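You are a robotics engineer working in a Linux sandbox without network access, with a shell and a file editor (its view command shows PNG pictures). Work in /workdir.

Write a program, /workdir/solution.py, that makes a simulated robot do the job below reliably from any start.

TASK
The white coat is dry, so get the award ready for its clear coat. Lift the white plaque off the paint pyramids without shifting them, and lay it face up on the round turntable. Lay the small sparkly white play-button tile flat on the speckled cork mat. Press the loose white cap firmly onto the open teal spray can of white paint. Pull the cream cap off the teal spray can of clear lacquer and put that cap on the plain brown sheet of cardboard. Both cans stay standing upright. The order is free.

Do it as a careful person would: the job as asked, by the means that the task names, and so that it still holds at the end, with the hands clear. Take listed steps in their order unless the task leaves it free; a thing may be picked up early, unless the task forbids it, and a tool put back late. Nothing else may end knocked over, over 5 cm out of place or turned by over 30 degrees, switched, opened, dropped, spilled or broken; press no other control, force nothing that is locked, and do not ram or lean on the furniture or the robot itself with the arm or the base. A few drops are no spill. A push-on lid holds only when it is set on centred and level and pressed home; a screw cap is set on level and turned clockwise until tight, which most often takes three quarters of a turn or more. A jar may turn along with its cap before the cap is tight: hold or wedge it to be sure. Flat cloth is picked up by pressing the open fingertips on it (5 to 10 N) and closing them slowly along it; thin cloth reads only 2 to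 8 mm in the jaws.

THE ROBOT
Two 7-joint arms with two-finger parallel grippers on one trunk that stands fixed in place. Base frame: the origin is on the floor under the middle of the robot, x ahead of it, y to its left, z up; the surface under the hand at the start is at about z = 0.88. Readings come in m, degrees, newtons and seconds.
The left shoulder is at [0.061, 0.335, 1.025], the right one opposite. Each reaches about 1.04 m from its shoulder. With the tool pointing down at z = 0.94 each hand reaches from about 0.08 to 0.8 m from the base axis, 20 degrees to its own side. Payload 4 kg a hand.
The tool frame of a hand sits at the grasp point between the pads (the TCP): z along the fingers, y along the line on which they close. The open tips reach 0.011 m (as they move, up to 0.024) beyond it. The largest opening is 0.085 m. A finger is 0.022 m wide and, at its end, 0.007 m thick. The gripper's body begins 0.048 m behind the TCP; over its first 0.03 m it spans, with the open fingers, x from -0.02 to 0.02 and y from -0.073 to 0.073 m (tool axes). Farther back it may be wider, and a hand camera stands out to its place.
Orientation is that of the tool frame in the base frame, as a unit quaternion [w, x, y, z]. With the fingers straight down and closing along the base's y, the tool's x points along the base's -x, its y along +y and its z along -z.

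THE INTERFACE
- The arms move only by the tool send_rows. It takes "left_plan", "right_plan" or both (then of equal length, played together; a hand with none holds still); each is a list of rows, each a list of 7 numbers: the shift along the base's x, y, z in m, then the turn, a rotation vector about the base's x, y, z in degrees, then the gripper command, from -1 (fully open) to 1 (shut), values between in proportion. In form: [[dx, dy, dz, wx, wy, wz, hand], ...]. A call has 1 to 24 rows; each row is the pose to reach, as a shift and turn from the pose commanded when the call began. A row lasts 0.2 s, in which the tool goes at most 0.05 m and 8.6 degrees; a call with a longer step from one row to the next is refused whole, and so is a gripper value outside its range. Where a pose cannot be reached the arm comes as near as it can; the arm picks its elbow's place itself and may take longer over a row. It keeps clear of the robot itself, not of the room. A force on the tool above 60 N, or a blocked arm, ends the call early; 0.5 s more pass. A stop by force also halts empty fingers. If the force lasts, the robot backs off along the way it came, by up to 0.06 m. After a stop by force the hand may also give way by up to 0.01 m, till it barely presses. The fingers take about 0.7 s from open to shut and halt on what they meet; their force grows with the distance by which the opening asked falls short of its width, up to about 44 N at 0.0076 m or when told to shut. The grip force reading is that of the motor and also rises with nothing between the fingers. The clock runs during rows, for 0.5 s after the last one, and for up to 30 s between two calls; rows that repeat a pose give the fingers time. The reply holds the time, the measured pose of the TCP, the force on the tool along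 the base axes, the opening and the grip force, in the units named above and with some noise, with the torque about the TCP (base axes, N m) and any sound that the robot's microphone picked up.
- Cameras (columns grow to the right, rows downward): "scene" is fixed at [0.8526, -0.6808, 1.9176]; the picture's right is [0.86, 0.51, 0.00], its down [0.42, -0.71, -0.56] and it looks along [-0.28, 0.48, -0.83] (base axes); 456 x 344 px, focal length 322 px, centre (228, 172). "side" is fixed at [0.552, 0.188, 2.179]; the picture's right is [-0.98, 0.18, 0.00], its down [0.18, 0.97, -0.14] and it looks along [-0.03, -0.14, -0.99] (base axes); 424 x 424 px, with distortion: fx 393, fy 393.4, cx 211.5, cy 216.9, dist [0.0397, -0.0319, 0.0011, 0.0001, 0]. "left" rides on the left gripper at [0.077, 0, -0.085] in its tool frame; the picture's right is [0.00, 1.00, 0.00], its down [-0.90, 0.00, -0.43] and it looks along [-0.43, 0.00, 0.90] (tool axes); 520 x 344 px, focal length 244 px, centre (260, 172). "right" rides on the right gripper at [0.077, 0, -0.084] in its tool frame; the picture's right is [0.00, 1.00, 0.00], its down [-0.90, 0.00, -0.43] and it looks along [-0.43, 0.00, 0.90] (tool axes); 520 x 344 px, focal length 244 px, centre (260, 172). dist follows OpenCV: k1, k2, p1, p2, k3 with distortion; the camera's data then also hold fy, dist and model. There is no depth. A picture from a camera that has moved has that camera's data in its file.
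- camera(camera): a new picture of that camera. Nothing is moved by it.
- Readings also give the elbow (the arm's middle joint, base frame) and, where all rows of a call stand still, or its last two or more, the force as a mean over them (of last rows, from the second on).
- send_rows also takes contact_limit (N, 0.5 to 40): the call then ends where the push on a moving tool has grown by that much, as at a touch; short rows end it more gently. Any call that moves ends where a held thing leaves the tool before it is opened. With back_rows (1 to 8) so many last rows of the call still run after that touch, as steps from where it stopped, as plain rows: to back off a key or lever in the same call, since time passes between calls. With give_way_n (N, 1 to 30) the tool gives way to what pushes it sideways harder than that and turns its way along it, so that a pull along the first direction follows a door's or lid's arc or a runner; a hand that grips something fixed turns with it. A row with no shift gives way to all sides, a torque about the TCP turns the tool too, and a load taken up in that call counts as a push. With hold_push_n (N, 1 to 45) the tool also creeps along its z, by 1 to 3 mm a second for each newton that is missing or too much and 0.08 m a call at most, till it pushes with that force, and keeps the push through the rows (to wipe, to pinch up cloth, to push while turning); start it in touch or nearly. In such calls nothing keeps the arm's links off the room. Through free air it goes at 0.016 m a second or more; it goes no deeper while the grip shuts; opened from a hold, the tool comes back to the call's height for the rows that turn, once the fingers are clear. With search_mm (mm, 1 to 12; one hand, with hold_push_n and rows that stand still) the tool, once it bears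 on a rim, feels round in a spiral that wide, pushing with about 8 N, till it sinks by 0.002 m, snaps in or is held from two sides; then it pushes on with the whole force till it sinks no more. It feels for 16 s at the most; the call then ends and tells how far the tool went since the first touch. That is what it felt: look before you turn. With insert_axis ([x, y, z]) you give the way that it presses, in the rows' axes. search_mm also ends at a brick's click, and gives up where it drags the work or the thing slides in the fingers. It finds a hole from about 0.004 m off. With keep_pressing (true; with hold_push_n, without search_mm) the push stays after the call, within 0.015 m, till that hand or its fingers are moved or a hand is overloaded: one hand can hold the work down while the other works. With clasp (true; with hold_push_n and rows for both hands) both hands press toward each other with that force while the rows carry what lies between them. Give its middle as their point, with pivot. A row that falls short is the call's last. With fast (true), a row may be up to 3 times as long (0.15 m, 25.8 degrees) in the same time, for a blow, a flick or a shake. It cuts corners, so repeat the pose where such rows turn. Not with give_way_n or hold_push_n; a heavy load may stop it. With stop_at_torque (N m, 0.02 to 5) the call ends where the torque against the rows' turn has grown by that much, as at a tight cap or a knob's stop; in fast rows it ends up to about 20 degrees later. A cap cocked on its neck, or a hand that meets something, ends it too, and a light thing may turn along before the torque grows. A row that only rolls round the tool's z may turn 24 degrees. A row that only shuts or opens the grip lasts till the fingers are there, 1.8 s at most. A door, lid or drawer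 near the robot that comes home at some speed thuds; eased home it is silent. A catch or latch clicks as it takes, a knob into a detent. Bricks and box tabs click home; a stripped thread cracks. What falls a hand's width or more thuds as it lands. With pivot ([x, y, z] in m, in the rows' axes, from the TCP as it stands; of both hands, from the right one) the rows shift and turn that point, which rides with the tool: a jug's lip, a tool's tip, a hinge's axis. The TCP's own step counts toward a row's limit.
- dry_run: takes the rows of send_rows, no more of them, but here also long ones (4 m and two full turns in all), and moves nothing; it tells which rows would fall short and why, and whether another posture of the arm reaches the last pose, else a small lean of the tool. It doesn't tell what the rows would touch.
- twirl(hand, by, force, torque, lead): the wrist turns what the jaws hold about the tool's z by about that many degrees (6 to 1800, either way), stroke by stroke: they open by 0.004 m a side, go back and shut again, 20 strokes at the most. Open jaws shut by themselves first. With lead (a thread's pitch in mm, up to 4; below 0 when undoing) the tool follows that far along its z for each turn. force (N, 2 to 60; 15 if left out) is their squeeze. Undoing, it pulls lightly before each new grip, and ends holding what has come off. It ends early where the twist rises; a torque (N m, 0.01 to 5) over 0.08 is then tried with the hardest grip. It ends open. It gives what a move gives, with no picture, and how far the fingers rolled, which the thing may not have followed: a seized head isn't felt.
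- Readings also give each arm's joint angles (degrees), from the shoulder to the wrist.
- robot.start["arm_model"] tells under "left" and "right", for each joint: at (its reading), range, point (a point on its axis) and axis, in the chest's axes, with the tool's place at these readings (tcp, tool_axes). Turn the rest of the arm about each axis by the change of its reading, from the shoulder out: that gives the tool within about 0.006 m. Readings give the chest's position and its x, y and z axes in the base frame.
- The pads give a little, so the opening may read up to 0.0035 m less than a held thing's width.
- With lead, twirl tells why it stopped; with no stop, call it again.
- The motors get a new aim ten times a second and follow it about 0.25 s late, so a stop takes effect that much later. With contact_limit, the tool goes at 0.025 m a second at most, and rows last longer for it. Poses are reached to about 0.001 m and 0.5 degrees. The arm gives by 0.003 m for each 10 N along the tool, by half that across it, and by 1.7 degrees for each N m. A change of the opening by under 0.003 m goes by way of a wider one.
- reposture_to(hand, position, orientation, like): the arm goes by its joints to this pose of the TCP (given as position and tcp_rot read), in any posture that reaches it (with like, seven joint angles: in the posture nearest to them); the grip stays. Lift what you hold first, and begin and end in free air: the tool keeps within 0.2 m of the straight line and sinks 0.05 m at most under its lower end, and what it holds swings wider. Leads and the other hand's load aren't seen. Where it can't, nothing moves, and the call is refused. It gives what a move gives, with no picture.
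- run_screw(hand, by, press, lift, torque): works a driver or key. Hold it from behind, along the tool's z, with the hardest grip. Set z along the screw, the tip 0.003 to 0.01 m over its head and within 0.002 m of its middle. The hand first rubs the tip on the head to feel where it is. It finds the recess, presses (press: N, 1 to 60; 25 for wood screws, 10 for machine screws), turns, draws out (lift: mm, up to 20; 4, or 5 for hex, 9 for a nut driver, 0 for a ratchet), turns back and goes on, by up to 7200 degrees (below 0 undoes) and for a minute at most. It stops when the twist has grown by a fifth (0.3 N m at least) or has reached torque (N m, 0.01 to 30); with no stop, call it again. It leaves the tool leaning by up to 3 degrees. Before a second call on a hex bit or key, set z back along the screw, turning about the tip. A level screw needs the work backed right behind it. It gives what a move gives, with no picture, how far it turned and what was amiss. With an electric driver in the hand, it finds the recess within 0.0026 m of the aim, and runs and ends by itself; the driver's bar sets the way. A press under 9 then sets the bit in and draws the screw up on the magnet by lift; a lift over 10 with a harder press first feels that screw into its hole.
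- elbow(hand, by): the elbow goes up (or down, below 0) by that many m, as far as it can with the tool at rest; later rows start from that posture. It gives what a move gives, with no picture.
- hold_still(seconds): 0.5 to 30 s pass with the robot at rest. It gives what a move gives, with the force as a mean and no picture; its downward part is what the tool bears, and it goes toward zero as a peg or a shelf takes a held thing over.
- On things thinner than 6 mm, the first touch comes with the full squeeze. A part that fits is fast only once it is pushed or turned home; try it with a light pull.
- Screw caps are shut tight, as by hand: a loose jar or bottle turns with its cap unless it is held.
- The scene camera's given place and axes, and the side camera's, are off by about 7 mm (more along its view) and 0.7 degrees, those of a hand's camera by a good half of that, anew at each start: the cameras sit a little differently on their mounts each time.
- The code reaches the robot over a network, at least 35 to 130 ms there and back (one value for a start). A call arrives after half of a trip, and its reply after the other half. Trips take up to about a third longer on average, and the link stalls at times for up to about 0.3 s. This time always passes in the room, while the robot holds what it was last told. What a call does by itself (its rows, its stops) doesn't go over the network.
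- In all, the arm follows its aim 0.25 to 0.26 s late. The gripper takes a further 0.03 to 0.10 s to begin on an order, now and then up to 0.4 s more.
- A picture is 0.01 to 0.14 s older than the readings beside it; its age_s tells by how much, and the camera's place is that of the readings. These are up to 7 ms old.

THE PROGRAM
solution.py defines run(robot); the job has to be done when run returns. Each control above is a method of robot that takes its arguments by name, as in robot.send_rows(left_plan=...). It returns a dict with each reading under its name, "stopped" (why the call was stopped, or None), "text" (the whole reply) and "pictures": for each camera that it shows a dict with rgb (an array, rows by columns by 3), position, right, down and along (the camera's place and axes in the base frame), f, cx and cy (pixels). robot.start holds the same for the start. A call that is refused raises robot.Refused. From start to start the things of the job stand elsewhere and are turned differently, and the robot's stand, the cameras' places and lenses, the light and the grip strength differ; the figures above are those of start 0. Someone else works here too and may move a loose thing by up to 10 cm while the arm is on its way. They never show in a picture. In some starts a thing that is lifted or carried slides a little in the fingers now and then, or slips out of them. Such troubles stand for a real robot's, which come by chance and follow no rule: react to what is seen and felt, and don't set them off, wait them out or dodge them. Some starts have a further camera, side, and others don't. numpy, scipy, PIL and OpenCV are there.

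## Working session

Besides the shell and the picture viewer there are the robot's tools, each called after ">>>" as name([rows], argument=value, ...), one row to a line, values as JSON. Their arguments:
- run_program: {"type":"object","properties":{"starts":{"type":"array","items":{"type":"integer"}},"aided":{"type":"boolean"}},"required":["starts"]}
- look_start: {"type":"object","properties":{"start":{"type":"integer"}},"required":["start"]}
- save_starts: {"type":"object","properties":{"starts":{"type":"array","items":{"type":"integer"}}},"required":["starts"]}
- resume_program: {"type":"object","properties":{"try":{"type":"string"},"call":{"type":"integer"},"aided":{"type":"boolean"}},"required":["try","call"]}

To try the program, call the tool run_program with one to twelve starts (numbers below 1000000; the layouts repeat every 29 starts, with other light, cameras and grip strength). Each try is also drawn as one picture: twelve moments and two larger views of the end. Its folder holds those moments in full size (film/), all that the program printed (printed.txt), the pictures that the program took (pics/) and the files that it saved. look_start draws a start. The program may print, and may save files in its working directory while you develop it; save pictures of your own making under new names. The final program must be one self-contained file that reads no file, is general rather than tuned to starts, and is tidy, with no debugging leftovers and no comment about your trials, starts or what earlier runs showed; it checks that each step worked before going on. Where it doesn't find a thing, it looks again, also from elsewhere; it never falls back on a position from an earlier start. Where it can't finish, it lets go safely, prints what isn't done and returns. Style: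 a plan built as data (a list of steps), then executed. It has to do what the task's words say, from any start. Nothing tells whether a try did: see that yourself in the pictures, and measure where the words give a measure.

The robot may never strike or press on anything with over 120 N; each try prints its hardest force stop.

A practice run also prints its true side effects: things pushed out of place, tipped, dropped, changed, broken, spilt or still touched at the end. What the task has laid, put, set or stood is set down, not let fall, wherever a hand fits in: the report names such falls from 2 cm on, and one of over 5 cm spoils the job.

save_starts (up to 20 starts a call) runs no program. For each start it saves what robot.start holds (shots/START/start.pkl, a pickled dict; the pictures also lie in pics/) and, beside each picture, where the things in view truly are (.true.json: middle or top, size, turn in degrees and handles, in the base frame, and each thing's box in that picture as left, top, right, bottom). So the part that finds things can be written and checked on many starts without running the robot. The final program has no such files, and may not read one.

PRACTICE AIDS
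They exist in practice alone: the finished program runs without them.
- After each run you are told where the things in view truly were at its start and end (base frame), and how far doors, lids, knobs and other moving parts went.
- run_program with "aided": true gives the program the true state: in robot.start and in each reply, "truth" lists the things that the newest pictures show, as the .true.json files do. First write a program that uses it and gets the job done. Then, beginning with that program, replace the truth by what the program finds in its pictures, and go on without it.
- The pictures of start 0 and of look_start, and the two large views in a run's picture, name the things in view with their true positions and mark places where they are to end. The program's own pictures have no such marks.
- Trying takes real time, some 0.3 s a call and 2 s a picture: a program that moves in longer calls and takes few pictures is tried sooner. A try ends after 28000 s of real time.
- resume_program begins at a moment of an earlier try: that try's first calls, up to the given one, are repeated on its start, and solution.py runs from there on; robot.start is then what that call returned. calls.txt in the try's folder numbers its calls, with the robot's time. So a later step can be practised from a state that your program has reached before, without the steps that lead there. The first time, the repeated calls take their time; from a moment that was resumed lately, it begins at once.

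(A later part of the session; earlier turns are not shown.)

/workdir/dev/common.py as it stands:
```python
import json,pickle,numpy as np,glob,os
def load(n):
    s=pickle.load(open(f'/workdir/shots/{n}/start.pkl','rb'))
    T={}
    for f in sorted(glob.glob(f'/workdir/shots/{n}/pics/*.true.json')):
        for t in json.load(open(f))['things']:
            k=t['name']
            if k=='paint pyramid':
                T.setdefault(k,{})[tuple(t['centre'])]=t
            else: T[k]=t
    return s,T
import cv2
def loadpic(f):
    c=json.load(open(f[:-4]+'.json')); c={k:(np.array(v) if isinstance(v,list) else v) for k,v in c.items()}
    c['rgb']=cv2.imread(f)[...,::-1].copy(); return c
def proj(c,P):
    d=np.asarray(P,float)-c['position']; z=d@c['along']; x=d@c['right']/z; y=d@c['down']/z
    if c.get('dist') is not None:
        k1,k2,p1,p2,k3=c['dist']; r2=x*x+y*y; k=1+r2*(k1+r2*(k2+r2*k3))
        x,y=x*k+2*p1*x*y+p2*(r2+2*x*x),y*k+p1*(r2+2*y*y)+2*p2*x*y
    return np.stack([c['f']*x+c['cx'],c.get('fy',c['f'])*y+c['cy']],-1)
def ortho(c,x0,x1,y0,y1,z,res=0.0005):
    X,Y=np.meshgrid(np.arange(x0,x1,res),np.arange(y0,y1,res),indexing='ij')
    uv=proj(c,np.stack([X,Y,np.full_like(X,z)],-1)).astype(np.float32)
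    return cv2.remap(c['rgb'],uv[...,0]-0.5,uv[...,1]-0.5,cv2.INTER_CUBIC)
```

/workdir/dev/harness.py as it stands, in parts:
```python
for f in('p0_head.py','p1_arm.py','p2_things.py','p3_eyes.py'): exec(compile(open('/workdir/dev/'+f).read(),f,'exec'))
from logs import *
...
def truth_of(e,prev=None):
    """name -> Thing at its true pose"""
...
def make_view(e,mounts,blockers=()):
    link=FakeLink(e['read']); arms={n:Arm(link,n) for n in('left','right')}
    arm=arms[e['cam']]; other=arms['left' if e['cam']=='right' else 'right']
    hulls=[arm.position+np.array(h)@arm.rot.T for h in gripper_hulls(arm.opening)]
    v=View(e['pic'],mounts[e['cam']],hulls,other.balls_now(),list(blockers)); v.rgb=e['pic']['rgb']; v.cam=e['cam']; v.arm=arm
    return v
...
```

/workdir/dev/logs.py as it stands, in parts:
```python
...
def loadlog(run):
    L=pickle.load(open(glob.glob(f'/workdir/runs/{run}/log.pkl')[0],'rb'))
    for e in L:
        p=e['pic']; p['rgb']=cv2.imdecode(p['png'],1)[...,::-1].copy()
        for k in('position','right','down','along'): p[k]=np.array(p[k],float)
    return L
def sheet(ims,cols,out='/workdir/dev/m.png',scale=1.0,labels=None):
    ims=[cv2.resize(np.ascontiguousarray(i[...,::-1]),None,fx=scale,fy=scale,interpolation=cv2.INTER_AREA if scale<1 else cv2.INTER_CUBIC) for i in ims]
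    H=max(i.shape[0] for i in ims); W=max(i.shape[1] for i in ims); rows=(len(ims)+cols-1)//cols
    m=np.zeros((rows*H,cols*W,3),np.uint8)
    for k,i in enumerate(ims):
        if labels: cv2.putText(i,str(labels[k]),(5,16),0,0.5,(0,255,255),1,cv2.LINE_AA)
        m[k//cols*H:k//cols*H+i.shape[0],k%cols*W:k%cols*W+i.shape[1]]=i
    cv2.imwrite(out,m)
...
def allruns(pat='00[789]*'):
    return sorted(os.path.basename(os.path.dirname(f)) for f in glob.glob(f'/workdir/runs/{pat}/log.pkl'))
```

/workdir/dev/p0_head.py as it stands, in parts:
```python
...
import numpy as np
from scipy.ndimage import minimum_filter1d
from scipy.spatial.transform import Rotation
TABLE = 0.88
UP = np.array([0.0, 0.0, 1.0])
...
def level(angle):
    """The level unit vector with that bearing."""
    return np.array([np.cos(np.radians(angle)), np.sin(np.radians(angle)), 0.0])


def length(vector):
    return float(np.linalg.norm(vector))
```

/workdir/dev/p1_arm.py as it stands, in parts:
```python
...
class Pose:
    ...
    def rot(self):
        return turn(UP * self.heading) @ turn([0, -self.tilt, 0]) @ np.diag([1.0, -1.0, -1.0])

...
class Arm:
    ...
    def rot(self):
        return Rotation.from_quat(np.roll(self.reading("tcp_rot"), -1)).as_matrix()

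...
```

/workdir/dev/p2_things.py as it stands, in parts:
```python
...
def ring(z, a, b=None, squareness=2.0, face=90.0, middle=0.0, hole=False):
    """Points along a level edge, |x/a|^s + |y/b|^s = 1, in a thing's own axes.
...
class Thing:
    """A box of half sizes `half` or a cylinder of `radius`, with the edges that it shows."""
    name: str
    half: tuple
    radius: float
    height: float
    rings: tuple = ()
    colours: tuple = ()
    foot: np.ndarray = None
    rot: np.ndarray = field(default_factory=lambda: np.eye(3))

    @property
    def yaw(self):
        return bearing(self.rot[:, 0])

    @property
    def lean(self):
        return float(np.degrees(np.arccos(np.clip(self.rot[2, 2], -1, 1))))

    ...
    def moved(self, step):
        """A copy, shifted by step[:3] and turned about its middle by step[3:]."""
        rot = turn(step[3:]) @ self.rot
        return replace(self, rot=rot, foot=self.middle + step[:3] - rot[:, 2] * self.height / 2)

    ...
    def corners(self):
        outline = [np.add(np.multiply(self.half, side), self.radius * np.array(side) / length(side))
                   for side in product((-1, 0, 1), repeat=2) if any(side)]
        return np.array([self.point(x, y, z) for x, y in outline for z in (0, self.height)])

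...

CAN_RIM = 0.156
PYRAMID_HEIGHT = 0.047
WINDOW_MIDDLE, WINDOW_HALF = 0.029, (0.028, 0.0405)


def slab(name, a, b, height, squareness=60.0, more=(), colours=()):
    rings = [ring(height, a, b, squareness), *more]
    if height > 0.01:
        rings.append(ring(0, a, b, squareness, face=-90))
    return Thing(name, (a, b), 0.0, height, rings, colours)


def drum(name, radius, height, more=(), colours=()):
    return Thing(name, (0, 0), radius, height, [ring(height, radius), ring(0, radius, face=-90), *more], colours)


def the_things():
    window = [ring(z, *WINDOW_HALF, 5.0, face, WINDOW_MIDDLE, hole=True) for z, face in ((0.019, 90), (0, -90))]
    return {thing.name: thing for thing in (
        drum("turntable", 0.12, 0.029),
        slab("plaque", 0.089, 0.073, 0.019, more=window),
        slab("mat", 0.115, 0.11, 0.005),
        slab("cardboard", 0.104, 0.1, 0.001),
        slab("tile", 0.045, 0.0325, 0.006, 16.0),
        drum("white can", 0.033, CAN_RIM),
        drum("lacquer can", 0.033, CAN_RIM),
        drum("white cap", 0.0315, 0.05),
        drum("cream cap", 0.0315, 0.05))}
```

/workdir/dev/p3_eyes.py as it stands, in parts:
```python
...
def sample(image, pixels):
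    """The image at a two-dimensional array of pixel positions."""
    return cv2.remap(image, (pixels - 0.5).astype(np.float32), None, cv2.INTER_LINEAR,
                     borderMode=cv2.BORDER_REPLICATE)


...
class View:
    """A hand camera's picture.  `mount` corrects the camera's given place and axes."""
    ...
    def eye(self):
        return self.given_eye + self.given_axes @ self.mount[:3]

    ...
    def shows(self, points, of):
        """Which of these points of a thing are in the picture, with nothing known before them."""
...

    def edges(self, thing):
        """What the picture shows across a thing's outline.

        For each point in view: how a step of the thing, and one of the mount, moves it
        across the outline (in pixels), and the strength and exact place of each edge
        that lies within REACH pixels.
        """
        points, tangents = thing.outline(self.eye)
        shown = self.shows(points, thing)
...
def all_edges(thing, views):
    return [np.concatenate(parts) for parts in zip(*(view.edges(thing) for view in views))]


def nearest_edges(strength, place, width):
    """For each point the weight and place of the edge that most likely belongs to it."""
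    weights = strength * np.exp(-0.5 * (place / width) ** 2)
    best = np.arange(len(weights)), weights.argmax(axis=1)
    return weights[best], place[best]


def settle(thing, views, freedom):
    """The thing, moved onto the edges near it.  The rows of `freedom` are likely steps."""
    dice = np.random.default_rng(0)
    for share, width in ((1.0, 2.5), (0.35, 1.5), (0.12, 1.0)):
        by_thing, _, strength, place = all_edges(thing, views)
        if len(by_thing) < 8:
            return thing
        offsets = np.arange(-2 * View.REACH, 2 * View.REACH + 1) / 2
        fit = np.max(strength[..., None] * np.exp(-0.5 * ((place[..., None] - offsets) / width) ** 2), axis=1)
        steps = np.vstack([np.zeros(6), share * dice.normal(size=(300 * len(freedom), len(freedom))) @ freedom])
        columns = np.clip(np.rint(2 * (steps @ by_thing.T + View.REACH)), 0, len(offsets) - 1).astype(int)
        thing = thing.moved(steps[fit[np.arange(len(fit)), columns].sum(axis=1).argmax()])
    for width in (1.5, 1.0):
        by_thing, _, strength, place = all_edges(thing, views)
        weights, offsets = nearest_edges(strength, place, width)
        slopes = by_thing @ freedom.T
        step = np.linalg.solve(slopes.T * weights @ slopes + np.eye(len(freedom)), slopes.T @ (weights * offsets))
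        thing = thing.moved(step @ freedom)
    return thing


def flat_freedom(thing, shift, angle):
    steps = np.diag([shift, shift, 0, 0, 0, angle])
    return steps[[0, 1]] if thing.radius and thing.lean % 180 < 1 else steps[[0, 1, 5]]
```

```bash
cd /workdir/dev; python3 - <<'E'
s=open('p2_things.py').read()
a=s.index('CAN_RIM = 0.156')
s=s[:a]+'''CAN_RIM = 0.156
PYRAMID_HEIGHT = 0.047
WINDOW_MIDDLE, WINDOW_HALF = 0.029, (0.0275, 0.04)

# Colours as logarithms: red over green, blue over green, and brightness.
WHITE, CREAM, TEAL = (-0.01, -0.01, 5.25), (0.02, -0.16, 5.15), (-0.13, 0.02, 4.2)
CORK, BROWN, WOOD = (0.18, -0.3, 5.0), (0.18, -0.19, 4.5), (0.09, -0.19, 5.05)


def top_patch(colour, z, a, b, middle=0.0):
    """Spots of a colour on a level face; a row holds a point, its normal and the colour."""
    steps = np.linspace(-1, 1, 5)
    return np.array([((middle + a * x, b * y, z), UP, colour) for x, y in product(steps, steps)])


def wall_patch(colour, radius, *heights):
    return np.array([(radius * level(angle) + UP * z, level(angle), colour)
                     for angle, z in product(range(0, 360, 20), heights)])


def slab(name, a, b, height, patch, squareness=60.0, more=()):
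    return Thing(name, (a, b), 0.0, height, [ring(height, a, b, squareness), *more], [patch])


def plaque():
    rings = [ring(z, *WINDOW_HALF, 5.1, face, WINDOW_MIDDLE, hole=True)
             for z, face in ((0.0192, 90), (0.0, -90))]
    return slab("plaque", 0.089, 0.073, 0.0192, top_patch(WHITE, 0.019, 0.03, 0.06, -0.045),
                more=[*rings, ring(0.0, 0.089, 0.073, 60.0, -90)])


def cap(name, colour):
    return Thing(name, (0, 0), 0.0315, 0.05, [ring(0.05, 0.0312), ring(0.0, 0.0318, face=-90)],
                 [top_patch(colour, 0.05, 0.018, 0.018), wall_patch(colour, 0.0315, 0.025)])


def can(name, colour, capped):
    rings = [ring(0.003, 0.033, face=-90), ring(0.121, 0.0333, face=0)]
    patches = [wall_patch(TEAL, 0.033, 0.01, 0.05, 0.11), wall_patch(colour, 0.033, 0.137)]
    if capped:
        rings += [ring(0.151, 0.033, face=0), ring(CAN_RIM, 0.0325, face=0), ring(0.206, 0.0312)]
        patches.append(top_patch(colour, 0.206, 0.018, 0.018))
    else:
        rings += [ring(0.152, 0.0328, face=50), ring(0.1972, 0.0074)]
    return Thing(name, (0, 0), 0.033, 0.206, rings, patches)


def the_things():
    return {thing.name: thing for thing in (
        can("white can", WHITE, capped=False),
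        can("lacquer can", CREAM, capped=True),
        Thing("turntable", (0, 0), 0.12, 0.028, [ring(0.028, 0.12)], [top_patch(WOOD, 0.028, 0.045, 0.045)]),
        plaque(),
        cap("white cap", WHITE),
        slab("tile", 0.045, 0.0326, 0.0055, top_patch(WHITE, 0.006, 0.038, 0.026), 16.0),
        slab("mat", 0.1145, 0.11, 0.005, top_patch(CORK, 0.005, 0.095, 0.095)),
        slab("cardboard", 0.1005, 0.097, 0.001, top_patch(BROWN, 0.001, 0.08, 0.08)),
        cap("cream cap", CREAM))}
'''
s=s.replace("    colours: tuple = ()","    patches: tuple = ()")
open('p2_things.py','w').write(s)
s=open('p3_eyes.py').read()
a=s.index('def settle(')
s=s[:a]+'''def settle(thing, views, freedom):
    """The thing, moved onto the edges near it.  The rows of `freedom` are likely steps."""
    dice, gone = np.random.default_rng(0), np.zeros(len(freedom))
    offsets = np.arange(-2 * View.REACH, 2 * View.REACH + 1) / 2
    for share, width in ((1.0, 2.5), (0.35, 1.5), (0.12, 1.0)):
        by_thing, _, strength, place = all_edges(thing, views)
        if len(by_thing) < 8:
            return thing
        fits = np.zeros((len(strength), len(offsets)))
        rows, columns = np.nonzero(strength > 0.05)
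        np.maximum.at(fits, rows, strength[rows, columns, None]
                      * np.exp(-0.5 * ((place[rows, columns, None] - offsets) / width) ** 2))
        fits[:, [0, -1]] = 0
        steps = share * dice.normal(size=(40 * len(freedom) ** 2 + 200, len(freedom)))
        steps[0] = 0
        columns = np.rint(2 * (steps @ freedom @ by_thing.T + View.REACH)).astype(int)
        gains = fits[np.arange(len(fits)), np.clip(columns, 0, len(offsets) - 1)].sum(axis=1)
        step = steps[np.argmax(gains - 0.5 * np.sum((gone + steps) ** 2, axis=1))]
        thing, gone = thing.moved(step @ freedom), gone + step
    for width in (1.5, 1.0):
        by_thing, _, strength, place = all_edges(thing, views)
        weights, offsets = nearest_edges(strength, place, width)
        slopes = by_thing @ freedom.T
        step = np.linalg.solve(slopes.T * weights @ slopes + np.eye(len(freedom)),
                               slopes.T @ (weights * offsets) - gone)
        thing, gone = thing.moved(step @ freedom), gone + step
    return thing


def sliding(thing, shift):
    """Likely steps of a thing that keeps its height and lean."""
    steps = np.diag([shift, shift, 0, 0, 0, np.degrees(shift / length(thing.corners()[0] - thing.middle))])
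    return steps[[0, 1]] if thing.radius and abs(thing.rot[2, 2]) > 0.999 else steps[[0, 1, 5]]


def rating(thing, views):
    """How well edges and colours bear out a thing's place, and how much of it is in view."""
    _, _, strength, place = all_edges(thing, views)
    edges = nearest_edges(strength, place, 1.5)[0]
    colours = 1.0
    for patch in thing.patches:
        likeness = np.concatenate([view.likeness(thing, patch) for view in views])
        colours = min(colours, (likeness.sum() + 2) / (len(likeness) + 2))
    return edges.sum() / (len(edges) + 10), colours, len(edges) / len(thing.rings[0])


class Chart:
    """The edges that some views show on level planes over a part of the table."""
    CELL, MARGIN = 0.003, 0.165

    def __init__(self, views, low, high):
        self.views, self.planes = views, {}
        axes = [np.arange(a - self.MARGIN, b + self.MARGIN, self.CELL) for a, b in zip(low, high)]
        self.grid = np.stack(np.meshgrid(*axes, [0.0], indexing="ij"), axis=-1)[:, :, 0]

    def plane(self, z):
        """The mean edge in each cell, as a vector at twice the angle of its normal."""
        if z not in self.planes:
            total, count = 0.0, 0.4
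            for view in self.views:
                pixels = view.pixels(self.grid + UP * z)
                shades = sample(view.shades, pixels)
                usable = cv2.erode(sample(view.usable, pixels), None)[..., None] > 250
                x, y = (cv2.Sobel(shades, -1, *order) / 4 for order in ((0, 1), (1, 0)))
                x, y = (slope - cv2.GaussianBlur(slope, (0, 0), 2.0) for slope in (x, y))
                size = np.sum(x * x + y * y, axis=2, keepdims=True)
                edge = np.dstack([np.sum(x * x - y * y, axis=2), np.sum(2 * x * y, axis=2)])
                total += usable * edge / (np.sqrt(size + 1e-9) * (np.sqrt(size) + 0.1))
                count += usable
            self.planes[z] = cv2.GaussianBlur((total / count).astype(np.float32), (0, 0), 0.7)
        return self.planes[z]

    def match(self, thing):
        """For each place of the thing's middle, how well its rings lie on edges."""
        edges = np.concatenate(thing.rings)[:, :2] @ thing.rot.T
        points = edges[:, 0] + thing.foot - thing.middle * (1, 1, 0)
        normals = (edges[:, 1, 1] - 1j * edges[:, 1, 0]) ** 2
        size = int(self.MARGIN / self.CELL)
        cells = np.rint(points[:, :2] / self.CELL).astype(int) + size
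        heights, total = np.round(np.round(points[:, 2] / 0.005) * 0.005, 3), 0.0
        for z in np.unique(heights):
            pattern = np.zeros((2 * size + 1, 2 * size + 1), np.complex64)
            np.add.at(pattern, tuple(cells[heights == z].T), normals[heights == z])
            total += cv2.matchTemplate(self.plane(z), np.dstack([pattern.real, pattern.imag]), cv2.TM_CCORR)
        return total / len(points)

    def guesses(self, thing, count):
        """The most likely places and turns of a thing that keeps its height and lean."""
        steps = sliding(thing, 0.006)
        yaws = [0.0] if len(steps) == 2 else np.arange(0, 360 if len(thing.rings) > 2 else 180, steps[2, 5])
        turned = [thing.moved(np.array([0, 0, 0, 0, 0, yaw])) for yaw in yaws]
        matches = np.array([self.match(each) for each in turned])
        best, size = matches.max(axis=0), int(self.MARGIN / self.CELL)
        peaks = sorted(zip(*np.nonzero(best == maximum_filter(best, 7))), key=lambda cell: -best[cell])
        found = []
        for row, column in peaks[:count]:
            each = turned[matches[:, row, column].argmax()]
            found.append(replace(each, foot=each.foot + self.grid[row + size, column + size] - each.middle * (1, 1, 0)))
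            found[-1].match = best[row, column]
        return found
'''
s=s.replace('''    def edges(self, thing):''','''    def likeness(self, thing, patch):
        """For each spot of a patch that is in view, how like its colour the picture is there."""
        points, normals = thing.foot + patch[:, 0] @ thing.rot.T, patch[:, 1] @ thing.rot.T
        toward = self.eye - points
        shown = np.sum(toward * normals, axis=1) > 0.15 * np.linalg.norm(toward, axis=1)
        shown &= self.shows(points, thing)
        red, green, blue = sample(self.shades, self.pixels(points)[None])[0].T
        colours = np.column_stack([red - green, blue - green, (red + green + blue) / 3])
        misses = (colours - patch[:, 2]) / (0.08, 0.08, 0.7)
        return np.exp(-0.5 * np.sum(misses ** 2, axis=1))[shown]

    def edges(self, thing):''')
open('p3_eyes.py','w').write(s)
E
sed -i 's/^from scipy.ndimage import minimum_filter1d/from scipy.ndimage import maximum_filter, minimum_filter1d/' p0_head.py
cat > t1.py <<'E'
exec(open('harness.py').read())
import sys,time
CAL=pickle.load(open('cal.pkl','rb'))
for r in allruns()[int(sys.argv[1])::int(sys.argv[2])]:
    L=loadlog(r); T={}; es=[e for e in L if e['cam'] in('left','right') and e['tag'] is None and('survey' in e['who'] or e['who']=='start')]
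    for e in L[:12]: T.update(truth_of(e))
    m={h:CAL[r][h]*[1,1,1,0,0,0] for h in CAL[r]}
    views=[make_view(e,m) for e in es]; t0=time.time(); ch=Chart(views,(0.15,-0.9),(0.95,0.8)); print(r)
    for n,th in the_things().items():
        if n=='cream cap': continue
        t0=time.time(); th.foot=np.array([0,0,TABLE+(PYRAMID_HEIGHT if n=='plaque' else 0)])
        G=ch.guesses(th,8); t1=time.time(); out=[]
        for g in G:
            s=settle(g,views,sliding(g,0.003)); out.append((length(s.foot-T[n].foot),g.match,*rating(s,views)))
        good=[(k,o) for k,o in enumerate(out) if o[0]<0.012]; bad=max((o for o in out if o[0]>=0.012),key=lambda o:o[2]*o[3])
        f=lambda o:'d%.1f m%.2f e%.2f c%.2f s%.1f'%(o[0]*1000,*o[1:])
        print('  %-12s'%n,('rank%d '%good[0][0]+f(good[0][1])) if good else 'MISSING','| bad',f(bad),'| t %.1f %.1f'%(t1-t0,time.time()-t1),flush=True)
        for v in views: v.blockers.append(T[n]) if T[n].height>0.015 else None
E
(python3 t1.py 0 4 > o1.txt 2>&1 & python3 t1.py 1 4 > o2.txt 2>&1; wait); cat o1.txt o2.txt
```

```text
007_start0
  white can    rank0 d1.6 m0.28 e0.53 c0.58 s16.0 | bad d559.9 m0.26 e0.59 c0.30 s9.6 | t 2.8 2.9
  lacquer can  rank0 d5.6 m0.28 e0.66 c0.55 s9.9 | bad d554.9 m0.26 e0.52 c0.11 s9.7 | t 1.8 2.7
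  turntable    rank0 d1.3 m0.52 e0.59 c0.85 s6.2 | bad d698.4 m0.19 e0.29 c0.41 s4.1 | t 0.7 2.0
  plaque       rank0 d3.4 m0.31 e0.54 c0.91 s12.2 | bad d59.6 m0.17 e0.39 c0.86 s12.2 | t 10.8 5.5
  white cap    rank0 d0.7 m0.46 e0.51 c0.87 s9.9 | bad d414.9 m0.20 e0.35 c0.72 s8.7 | t 1.4 2.7
  tile         rank0 d3.7 m0.55 e0.57 c0.69 s5.1 | bad d340.1 m0.30 e0.39 c0.75 s4.9 | t 1.1 3.0
  mat          rank0 d2.5 m0.43 e0.58 c0.87 s4.1 | bad d42.6 m0.22 e0.38 c0.65 s4.4 | t 3.9 4.5
  cardboard    rank0 d2.5 m0.45 e0.52 c0.94 s3.4 | bad d251.6 m0.29 e0.52 c0.45 s2.5 | t 3.3 3.9
008_start14
  white can    rank0 d0.9 m0.29 e0.58 c0.53 s14.2 | bad d571.7 m0.26 e0.62 c0.37 s17.4 | t 3.0 2.8
  lacquer can  rank0 d0.8 m0.32 e0.67 c0.66 s18.5 | bad d695.9 m0.12 e0.36 c0.26 s5.8 | t 2.1 4.7
  turntable    rank0 d1.3 m0.55 e0.69 c0.86 s5.3 | bad d47.5 m0.23 e0.31 c0.65 s5.5 | t 1.0 3.1
  plaque       rank0 d1.1 m0.35 e0.60 c0.93 s11.0 | bad d58.4 m0.19 e0.42 c0.90 s11.8 | t 12.0 8.1
  white cap    rank0 d0.5 m0.47 e0.63 c0.85 s9.6 | bad d415.3 m0.21 e0.38 c0.78 s9.2 | t 2.3 4.0
  tile         rank0 d0.7 m0.56 e0.66 c0.71 s4.7 | bad d593.3 m0.26 e0.56 c0.92 s0.7 | t 1.6 2.6
  mat          rank0 d1.5 m0.40 e0.63 c0.76 s2.8 | bad d836.4 m0.33 e0.49 c0.15 s2.6 | t 4.7 5.8
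  cardboard    rank0 d2.5 m0.50 e0.68 c0.91 s2.9 | bad d420.6 m0.29 e0.56 c0.47 s1.9 | t 5.5 5.4
008_start26
  white can    rank0 d3.4 m0.30 e0.56 c0.61 s14.2 | bad d838.8 m0.22 e0.58 c0.26 s7.3 | t 4.0 2.9
  lacquer can  rank2 d2.0 m0.21 e0.59 c0.58 s7.8 | bad d835.1 m0.28 e0.55 c0.27 s8.5 | t 2.9 4.3
  turntable    rank0 d2.5 m0.53 e0.65 c0.93 s6.2 | bad d53.8 m0.18 e0.26 c0.68 s5.6 | t 1.2 4.2
  plaque       rank0 d1.4 m0.31 e0.56 c0.95 s12.0 | bad d57.0 m0.18 e0.42 c0.97 s12.1 | t 13.5 7.1
  white cap    rank0 d1.6 m0.48 e0.58 c0.90 s8.4 | bad d859.2 m0.18 e0.25 c1.00 s0.2 | t 2.0 3.7
  tile         rank0 d1.4 m0.52 e0.69 c0.77 s5.7 | bad d373.7 m0.33 e0.44 c0.78 s4.8 | t 1.4 2.7
  mat          rank0 d2.9 m0.38 e0.57 c0.84 s4.4 | bad d24.6 m0.30 e0.47 c0.70 s4.4 | t 4.1 5.1
  cardboard    rank0 d0.9 m0.53 e0.68 c0.96 s2.7 | bad d37.9 m0.31 e0.49 c0.77 s2.3 | t 4.3 4.8
008_start41
  white can    rank0 d2.2 m0.23 e0.49 c0.50 s11.2 | bad d219.8 m0.12 e0.28 c0.23 s8.0 | t 3.0 2.5
  lacquer can  rank0 d3.4 m0.28 e0.50 c0.39 s18.6 | bad d310.6 m0.22 e0.46 c0.32 s7.0 | t 1.8 4.0
  turntable    rank0 d4.4 m0.51 e0.54 c0.83 s6.4 | bad d970.5 m0.14 e0.32 c0.51 s1.1 | t 0.8 3.0
  plaque       rank0 d4.8 m0.32 e0.47 c0.82 s12.9 | bad d59.6 m0.17 e0.34 c0.84 s13.0 | t 11.9 6.0
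  white cap    rank0 d2.8 m0.44 e0.52 c0.66 s11.1 | bad d99.9 m0.22 e0.32 c0.67 s9.9 | t 1.5 3.0
  tile         rank0 d3.9 m0.55 e0.59 c0.75 s5.8 | bad d409.3 m0.29 e0.40 c0.38 s5.2 | t 1.3 2.8
  mat          rank0 d3.2 m0.39 e0.55 c0.84 s3.9 | bad d1053.5 m0.25 e0.34 c0.27 s3.4 | t 3.9 4.0
  cardboard    rank0 d4.5 m0.46 e0.48 c0.56 s3.6 | bad d347.4 m0.28 e0.50 c0.57 s2.2 | t 3.2 3.9
007_start12
  white can    rank0 d2.5 m0.28 e0.64 c0.60 s11.2 | bad d307.6 m0.25 e0.61 c0.34 s15.8 | t 2.9 2.2
  lacquer can  rank0 d1.6 m0.32 e0.65 c0.62 s16.9 | bad d310.8 m0.25 e0.57 c0.26 s7.2 | t 1.5 2.8
  turntable    rank0 d0.6 m0.52 e0.71 c0.91 s6.0 | bad d48.9 m0.22 e0.32 c0.69 s5.9 | t 1.0 3.3
  plaque       rank0 d1.4 m0.36 e0.64 c0.95 s12.5 | bad d59.1 m0.20 e0.45 c0.90 s12.8 | t 9.7 6.2
  white cap    rank0 d0.3 m0.46 e0.71 c0.93 s10.8 | bad d417.1 m0.18 e0.35 c0.81 s7.3 | t 1.5 2.9
  tile         rank0 d0.4 m0.59 e0.77 c0.80 s6.0 | bad d445.4 m0.33 e0.40 c0.85 s4.5 | t 1.2 3.1
  mat          rank0 d1.1 m0.43 e0.69 c0.81 s3.9 | bad d720.2 m0.35 e0.48 c0.18 s2.9 | t 3.4 4.9
  cardboard    rank0 d1.8 m0.52 e0.62 c0.84 s3.3 | bad d370.4 m0.23 e0.36 c0.69 s2.1 | t 3.3 3.9
008_start15
  white can    rank0 d0.5 m0.35 e0.66 c0.68 s23.0 | bad d491.4 m0.25 e0.58 c0.21 s13.8 | t 3.7 3.5
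  lacquer can  rank1 d0.5 m0.30 e0.66 c0.67 s14.2 | bad d490.8 m0.33 e0.58 c0.19 s13.1 | t 2.3 4.6
  turntable    rank0 d1.3 m0.57 e0.74 c0.94 s5.4 | bad d50.4 m0.25 e0.30 c0.69 s5.2 | t 0.9 3.0
  plaque       rank0 d0.7 m0.35 e0.64 c0.96 s12.7 | bad d57.6 m0.19 e0.44 c0.95 s13.2 | t 12.9 6.8
  white cap    rank0 d1.1 m0.47 e0.71 c0.80 s8.8 | bad d416.5 m0.21 e0.37 c0.61 s8.7 | t 2.3 3.8
  tile         rank0 d1.0 m0.59 e0.76 c0.73 s4.2 | bad d633.8 m0.28 e0.50 c0.66 s3.1 | t 1.6 3.3
  mat          rank0 d0.7 m0.48 e0.69 c0.74 s4.2 | bad d676.6 m0.35 e0.44 c0.21 s2.3 | t 5.2 6.8
  cardboard    rank0 d2.4 m0.50 e0.62 c0.73 s1.9 | bad d455.4 m0.31 e0.48 c0.64 s2.2 | t 4.7 5.2
008_start28
  white can    rank0 d2.5 m0.30 e0.51 c0.52 s17.5 | bad d788.5 m0.20 e0.53 c0.28 s6.6 | t 4.2 3.3
  lacquer can  rank1 d2.9 m0.18 e0.54 c0.46 s7.0 | bad d787.9 m0.31 e0.46 c0.17 s10.7 | t 2.4 4.5
  turntable    rank0 d1.3 m0.54 e0.56 c0.95 s4.4 | bad d396.1 m0.15 e0.21 c0.40 s2.4 | t 1.2 3.6
  plaque       rank0 d5.0 m0.31 e0.46 c0.98 s11.2 | bad d59.0 m0.18 e0.30 c0.94 s12.0 | t 13.0 5.9
  white cap    rank0 d3.9 m0.42 e0.52 c0.79 s8.3 | bad d518.5 m0.18 e0.29 c0.90 s9.5 | t 2.0 3.1
  tile         rank1 d3.5 m0.40 e0.58 c0.77 s2.5 | bad d385.4 m0.32 e0.44 c0.79 s2.1 | t 1.2 2.7
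  mat          rank2 d7.8 m0.31 e0.46 c0.84 s3.0 | bad d763.9 m0.31 e0.38 c0.26 s1.9 | t 3.6 5.7
  cardboard    rank0 d6.8 m0.47 e0.52 c0.86 s2.4 | bad d406.3 m0.26 e0.43 c0.70 s1.3 | t 3.4 4.5
008_start8
  white can    rank0 d1.3 m0.33 e0.57 c0.60 s22.5 | bad d725.0 m0.24 e0.56 c0.28 s6.6 | t 3.7 2.5
  lacquer can  rank0 d1.6 m0.31 e0.62 c0.63 s7.0 | bad d658.9 m0.14 e0.43 c0.18 s4.3 | t 2.0 4.1
  turntable    rank0 d3.5 m0.53 e0.64 c0.95 s5.5 | bad d195.7 m0.15 e0.23 c0.34 s4.4 | t 0.9 4.3
  plaque       rank0 d1.9 m0.31 e0.52 c0.96 s12.9 | bad d56.4 m0.19 e0.38 c0.96 s13.0 | t 10.9 4.7
  white cap    rank0 d1.2 m0.45 e0.58 c0.86 s11.3 | bad d416.9 m0.20 e0.34 c0.69 s6.9 | t 2.1 2.6
  tile         rank0 d0.6 m0.53 e0.67 c0.79 s4.7 | bad d178.6 m0.32 e0.39 c0.71 s4.8 | t 1.2 3.0
  mat          rank0 d1.2 m0.43 e0.64 c0.95 s3.0 | bad d1101.1 m0.28 e0.41 c0.33 s3.5 | t 3.5 4.5
  cardboard    rank0 d2.3 m0.51 e0.58 c0.92 s4.2 | bad d254.7 m0.26 e0.49 c0.54 s2.0 | t 3.4 4.1
```

```bash
cd /workdir/dev; python3 - <<'E'
from common import *
names=set()
for n in range(29):
    s,T=load(n); names|=set(T)
    g=lambda k:np.array(T[k].get('centre',T[k].get('top'))[:2]) if k in T else np.array([np.nan]*2)
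    tt=g('turntable'); lc=g('lacquer spray can'); wc=g('white paint spray can'); mat=g('cork mat'); cb=g('cardboard scrap'); tile=g('opal play button')
    f=lambda v:'(%5.2f,%5.2f)'%tuple(v)
    print(n,'tt',f(tt),'lc',f(lc),'rel',f(lc-tt),'dL %.3f dR %.2f'%(np.hypot(*(lc-[0.061,0.335])),np.hypot(*(lc-[0.061,-0.335]))),'cb',f(cb-tt),'wc',f(wc),'rel',f(wc-tt),'dL %.2f'%np.hypot(*(wc-[0.061,0.335])),'mat',f(mat-tt),'tile',f(tile-tt))
print(names)
s,T=load(9)
for k,t in T.items():
    if k!='paint pyramid' and 'size' in t: print(k,t.get('centre'),t['size'],t.get('yaw'))
E
```

```text
0 tt ( 0.46,-0.25) lc ( 0.85,-0.27) rel ( 0.39,-0.02) dL 0.993 dR 0.79 cb (-0.03,-0.24) wc ( 0.70, 0.27) rel ( 0.24, 0.52) dL 0.65 mat (-0.02, 0.70) tile (-0.07, 0.32)
1 tt ( 0.41,-0.20) lc ( 0.67,-0.28) rel ( 0.26,-0.08) dL 0.862 dR 0.61 cb ( 0.08,-0.42) wc ( 0.62, 0.27) rel ( 0.21, 0.47) dL 0.56 mat ( 0.00, 0.70) tile (-0.04, 0.35)
2 tt ( 0.41,-0.25) lc ( 0.79,-0.33) rel ( 0.38,-0.08) dL 0.987 dR 0.73 cb ( 0.03,-0.31) wc ( 0.75, 0.12) rel ( 0.34, 0.36) dL 0.72 mat ( 0.09, 0.62) tile (-0.05, 0.35)
3 tt ( 0.41,-0.25) lc ( 0.76,-0.33) rel ( 0.35,-0.08) dL 0.963 dR 0.70 cb ( 0.10,-0.28) wc ( 0.62, 0.30) rel ( 0.21, 0.55) dL 0.56 mat (-0.00, 0.68) tile ( 0.11, 0.39)
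4 tt ( 0.36,-0.25) lc ( 0.52,-0.46) rel ( 0.16,-0.21) dL 0.920 dR 0.48 cb ( 0.00,-0.24) wc ( 0.52, 0.37) rel ( 0.16, 0.62) dL 0.46 mat (-0.02, 0.72) tile (-0.10, 0.32)
5 tt ( 0.46,-0.25) lc ( 0.71,-0.20) rel ( 0.25, 0.05) dL 0.837 dR 0.66 cb (-0.06,-0.30) wc ( 0.71, 0.29) rel ( 0.25, 0.54) dL 0.65 mat ( 0.04, 0.64) tile (-0.05, 0.34)
6 tt ( 0.41,-0.25) lc ( 0.74,-0.22) rel ( 0.33, 0.03) dL 0.876 dR 0.69 cb ( 0.03,-0.36) wc ( 0.51, 0.22) rel ( 0.10, 0.47) dL 0.46 mat (-0.03, 0.73) tile (-0.08, 0.32)
7 tt ( 0.31,-0.15) lc ( 0.50,-0.48) rel ( 0.19,-0.33) dL 0.926 dR 0.46 cb (-0.00,-0.32) wc ( 0.63, 0.36) rel ( 0.32, 0.51) dL 0.57 mat (-0.03, 0.68) tile (-0.09, 0.35)
8 tt ( 0.46,-0.30) lc ( 0.78,-0.49) rel ( 0.32,-0.20) dL 1.101 dR 0.74 cb ( 0.05,-0.23) wc ( 0.57, 0.20) rel ( 0.11, 0.50) dL 0.53 mat (-0.02, 0.88) tile (-0.11, 0.38)
9 tt ( 0.31,-0.25) lc ( 0.67,-0.55) rel ( 0.36,-0.30) dL 1.069 dR 0.64 cb ( 0.03,-0.35) wc ( 0.54, 0.32) rel ( 0.23, 0.57) dL 0.48 mat (-0.01, 0.75) tile (-0.05, 0.33)
10 tt ( 0.36,-0.25) lc ( 0.60,-0.59) rel ( 0.24,-0.34) dL 1.077 dR 0.60 cb (-0.03,-0.27) wc ( 0.54, 0.16) rel ( 0.18, 0.41) dL 0.51 mat (-0.01, 0.64) tile (-0.03, 0.34)
11 tt ( 0.46,-0.20) lc ( 0.66,-0.31) rel ( 0.20,-0.11) dL 0.884 dR 0.60 cb ( 0.01,-0.29) wc ( 0.62, 0.45) rel ( 0.16, 0.65) dL 0.57 mat (-0.01, 0.71) tile (-0.07, 0.32)
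12 tt ( 0.46,-0.20) lc ( 0.69,-0.15) rel ( 0.23, 0.05) dL 0.794 dR 0.65 cb (-0.01,-0.36) wc ( 0.78, 0.14) rel ( 0.32, 0.34) dL 0.74 mat (-0.02, 0.71) tile (-0.11, 0.39)
13 tt ( 0.41,-0.20) lc ( 0.67,-0.34) rel ( 0.26,-0.14) dL 0.911 dR 0.61 cb (-0.01,-0.35) wc ( 0.72, 0.22) rel ( 0.31, 0.42) dL 0.67 mat ( 0.06, 0.66) tile (-0.04, 0.32)
14 tt ( 0.41,-0.25) lc ( 0.68,-0.18) rel ( 0.27, 0.07) dL 0.804 dR 0.64 cb ( 0.14,-0.38) wc ( 0.37, 0.30) rel (-0.04, 0.55) dL 0.31 mat (-0.04, 0.83) tile (-0.08, 0.34)
15 tt ( 0.41,-0.30) lc ( 0.75,-0.32) rel ( 0.34,-0.02) dL 0.951 dR 0.69 cb ( 0.02,-0.44) wc ( 0.54, 0.12) rel ( 0.13, 0.42) dL 0.52 mat (-0.03, 0.67) tile (-0.08, 0.35)
16 tt ( 0.46,-0.25) lc ( 0.77,-0.25) rel ( 0.31,-0.00) dL 0.921 dR 0.71 cb (-0.04,-0.30) wc ( 0.74, 0.37) rel ( 0.28, 0.62) dL 0.68 mat (-0.01, 0.81) tile (-0.05, 0.33)
17 tt ( 0.31,-0.15) lc ( 0.47,-0.51) rel ( 0.16,-0.36) dL 0.933 dR 0.44 cb (-0.01,-0.40) wc ( 0.53, 0.27) rel ( 0.22, 0.42) dL 0.48 mat (-0.02, 0.69) tile (-0.05, 0.33)
18 tt ( 0.41,-0.25) lc ( 0.67,-0.57) rel ( 0.26,-0.32) dL 1.094 dR 0.65 cb (-0.04,-0.32) wc ( 0.55, 0.15) rel ( 0.14, 0.40) dL 0.52 mat (-0.03, 0.66) tile (-0.04, 0.36)
19 tt ( 0.41,-0.25) lc ( 0.60,-0.55) rel ( 0.19,-0.30) dL 1.038 dR 0.58 cb (-0.01,-0.38) wc ( 0.68, 0.20) rel ( 0.27, 0.45) dL 0.63 mat (-0.01, 0.65) tile (-0.07, 0.34)
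20 tt ( 0.46,-0.25) lc ( 0.73,-0.35) rel ( 0.27,-0.10) dL 0.962 dR 0.67 cb ( 0.02,-0.27) wc ( 0.62, 0.18) rel ( 0.16, 0.43) dL 0.58 mat (-0.03, 0.68) tile (-0.04, 0.34)
21 tt ( 0.41,-0.30) lc ( 0.63,-0.43) rel ( 0.22,-0.13) dL 0.952 dR 0.58 cb ( 0.24,-0.34) wc ( 0.56, 0.12) rel ( 0.15, 0.42) dL 0.54 mat (-0.03, 0.74) tile (-0.05, 0.34)
22 tt ( 0.41,-0.20) lc ( 0.64,-0.37) rel ( 0.23,-0.17) dL 0.916 dR 0.58 cb ( 0.11,-0.34) wc ( 0.57, 0.37) rel ( 0.16, 0.57) dL 0.51 mat (-0.04, 0.74) tile (-0.08, 0.35)
23 tt ( 0.36,-0.30) lc ( 0.60,-0.60) rel ( 0.24,-0.30) dL 1.075 dR 0.60 cb (-0.04,-0.32) wc ( 0.60, 0.14) rel ( 0.24, 0.44) dL 0.58 mat ( 0.06, 0.66) tile (-0.06, 0.36)
24 tt ( 0.31,-0.15) lc ( 0.61,-0.49) rel ( 0.30,-0.34) dL 0.998 dR 0.58 cb ( 0.08,-0.45) wc ( 0.61, 0.39) rel ( 0.30, 0.54) dL 0.55 mat (-0.04, 0.74) tile (-0.02, 0.33)
25 tt ( 0.41,-0.25) lc ( 0.79,-0.25) rel ( 0.38,-0.00) dL 0.938 dR 0.74 cb (-0.02,-0.31) wc ( 0.57, 0.17) rel ( 0.16, 0.42) dL 0.53 mat ( 0.06, 0.66) tile (-0.06, 0.34)
26 tt ( 0.46,-0.25) lc ( 0.65,-0.62) rel ( 0.19,-0.38) dL 1.127 dR 0.66 cb ( 0.00,-0.43) wc ( 0.72, 0.21) rel ( 0.26, 0.46) dL 0.67 mat ( 0.02, 0.61) tile (-0.03, 0.35)
27 tt ( 0.46,-0.25) lc ( 0.62,-0.50) rel ( 0.16,-0.25) dL 1.005 dR 0.58 cb (-0.04,-0.27) wc ( 0.61, 0.19) rel ( 0.15, 0.44) dL 0.57 mat ( 0.11, 0.64) tile (-0.08, 0.35)
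28 tt ( 0.36,-0.30) lc ( 0.67,-0.63) rel ( 0.31,-0.33) dL 1.139 dR 0.68 cb ( 0.07,-0.38) wc ( 0.45, 0.13) rel ( 0.09, 0.43) dL 0.44 mat (-0.03, 0.76) tile (-0.10, 0.35)
{'turntable plate', 'paint pyramid', 'painted plaque', 'opal play button', 'used tape loop', 'turntable', 'lacquer spray can', 'cork mat', 'cardboard scrap', 'spray can cap', 'white paint nozzle', 'white paint spray can'}
painted plaque [0.439, -0.023, 0.936] [0.146, 0.178, 0.019] -90.0
turntable None [0.17, 0.17] -90.0
opal play button [0.264, 0.076, 0.883] [0.09, 0.065, 0.006] -19.0
cork mat [0.297, 0.496, 0.882] [0.23, 0.22, 0.005] 166.0
white paint spray can [0.541, 0.322, 0.97] [0.066, 0.066, 0.181] -37.0
lacquer spray can [0.668, -0.545, 0.97] [0.066, 0.066, 0.181] -171.0
cardboard scrap [0.339, -0.596, 0.881] [0.208, 0.2, 0.001] 175.0
spray can cap [0.29, 0.2, 0.905] [0.063, 0.063, 0.05] -90.0
used tape loop [0.471, -0.284, 0.888] [0.04, 0.042, 0.016] -95.0
```

```bash
cd /workdir/dev; python3 - <<'E'
from logs import *
L=loadlog('007_start9'); print(len(L))
idx=[0,3,9,11]+[i for i,e in enumerate(L) if e['tag'] in('lacquer can','cream cap')][:8]
sheet([L[i]['pic']['rgb'] for i in idx],3,labels=[f"{i} {L[i]['cam']} {L[i]['tag']}" for i in idx])
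E
```

```text
51
```

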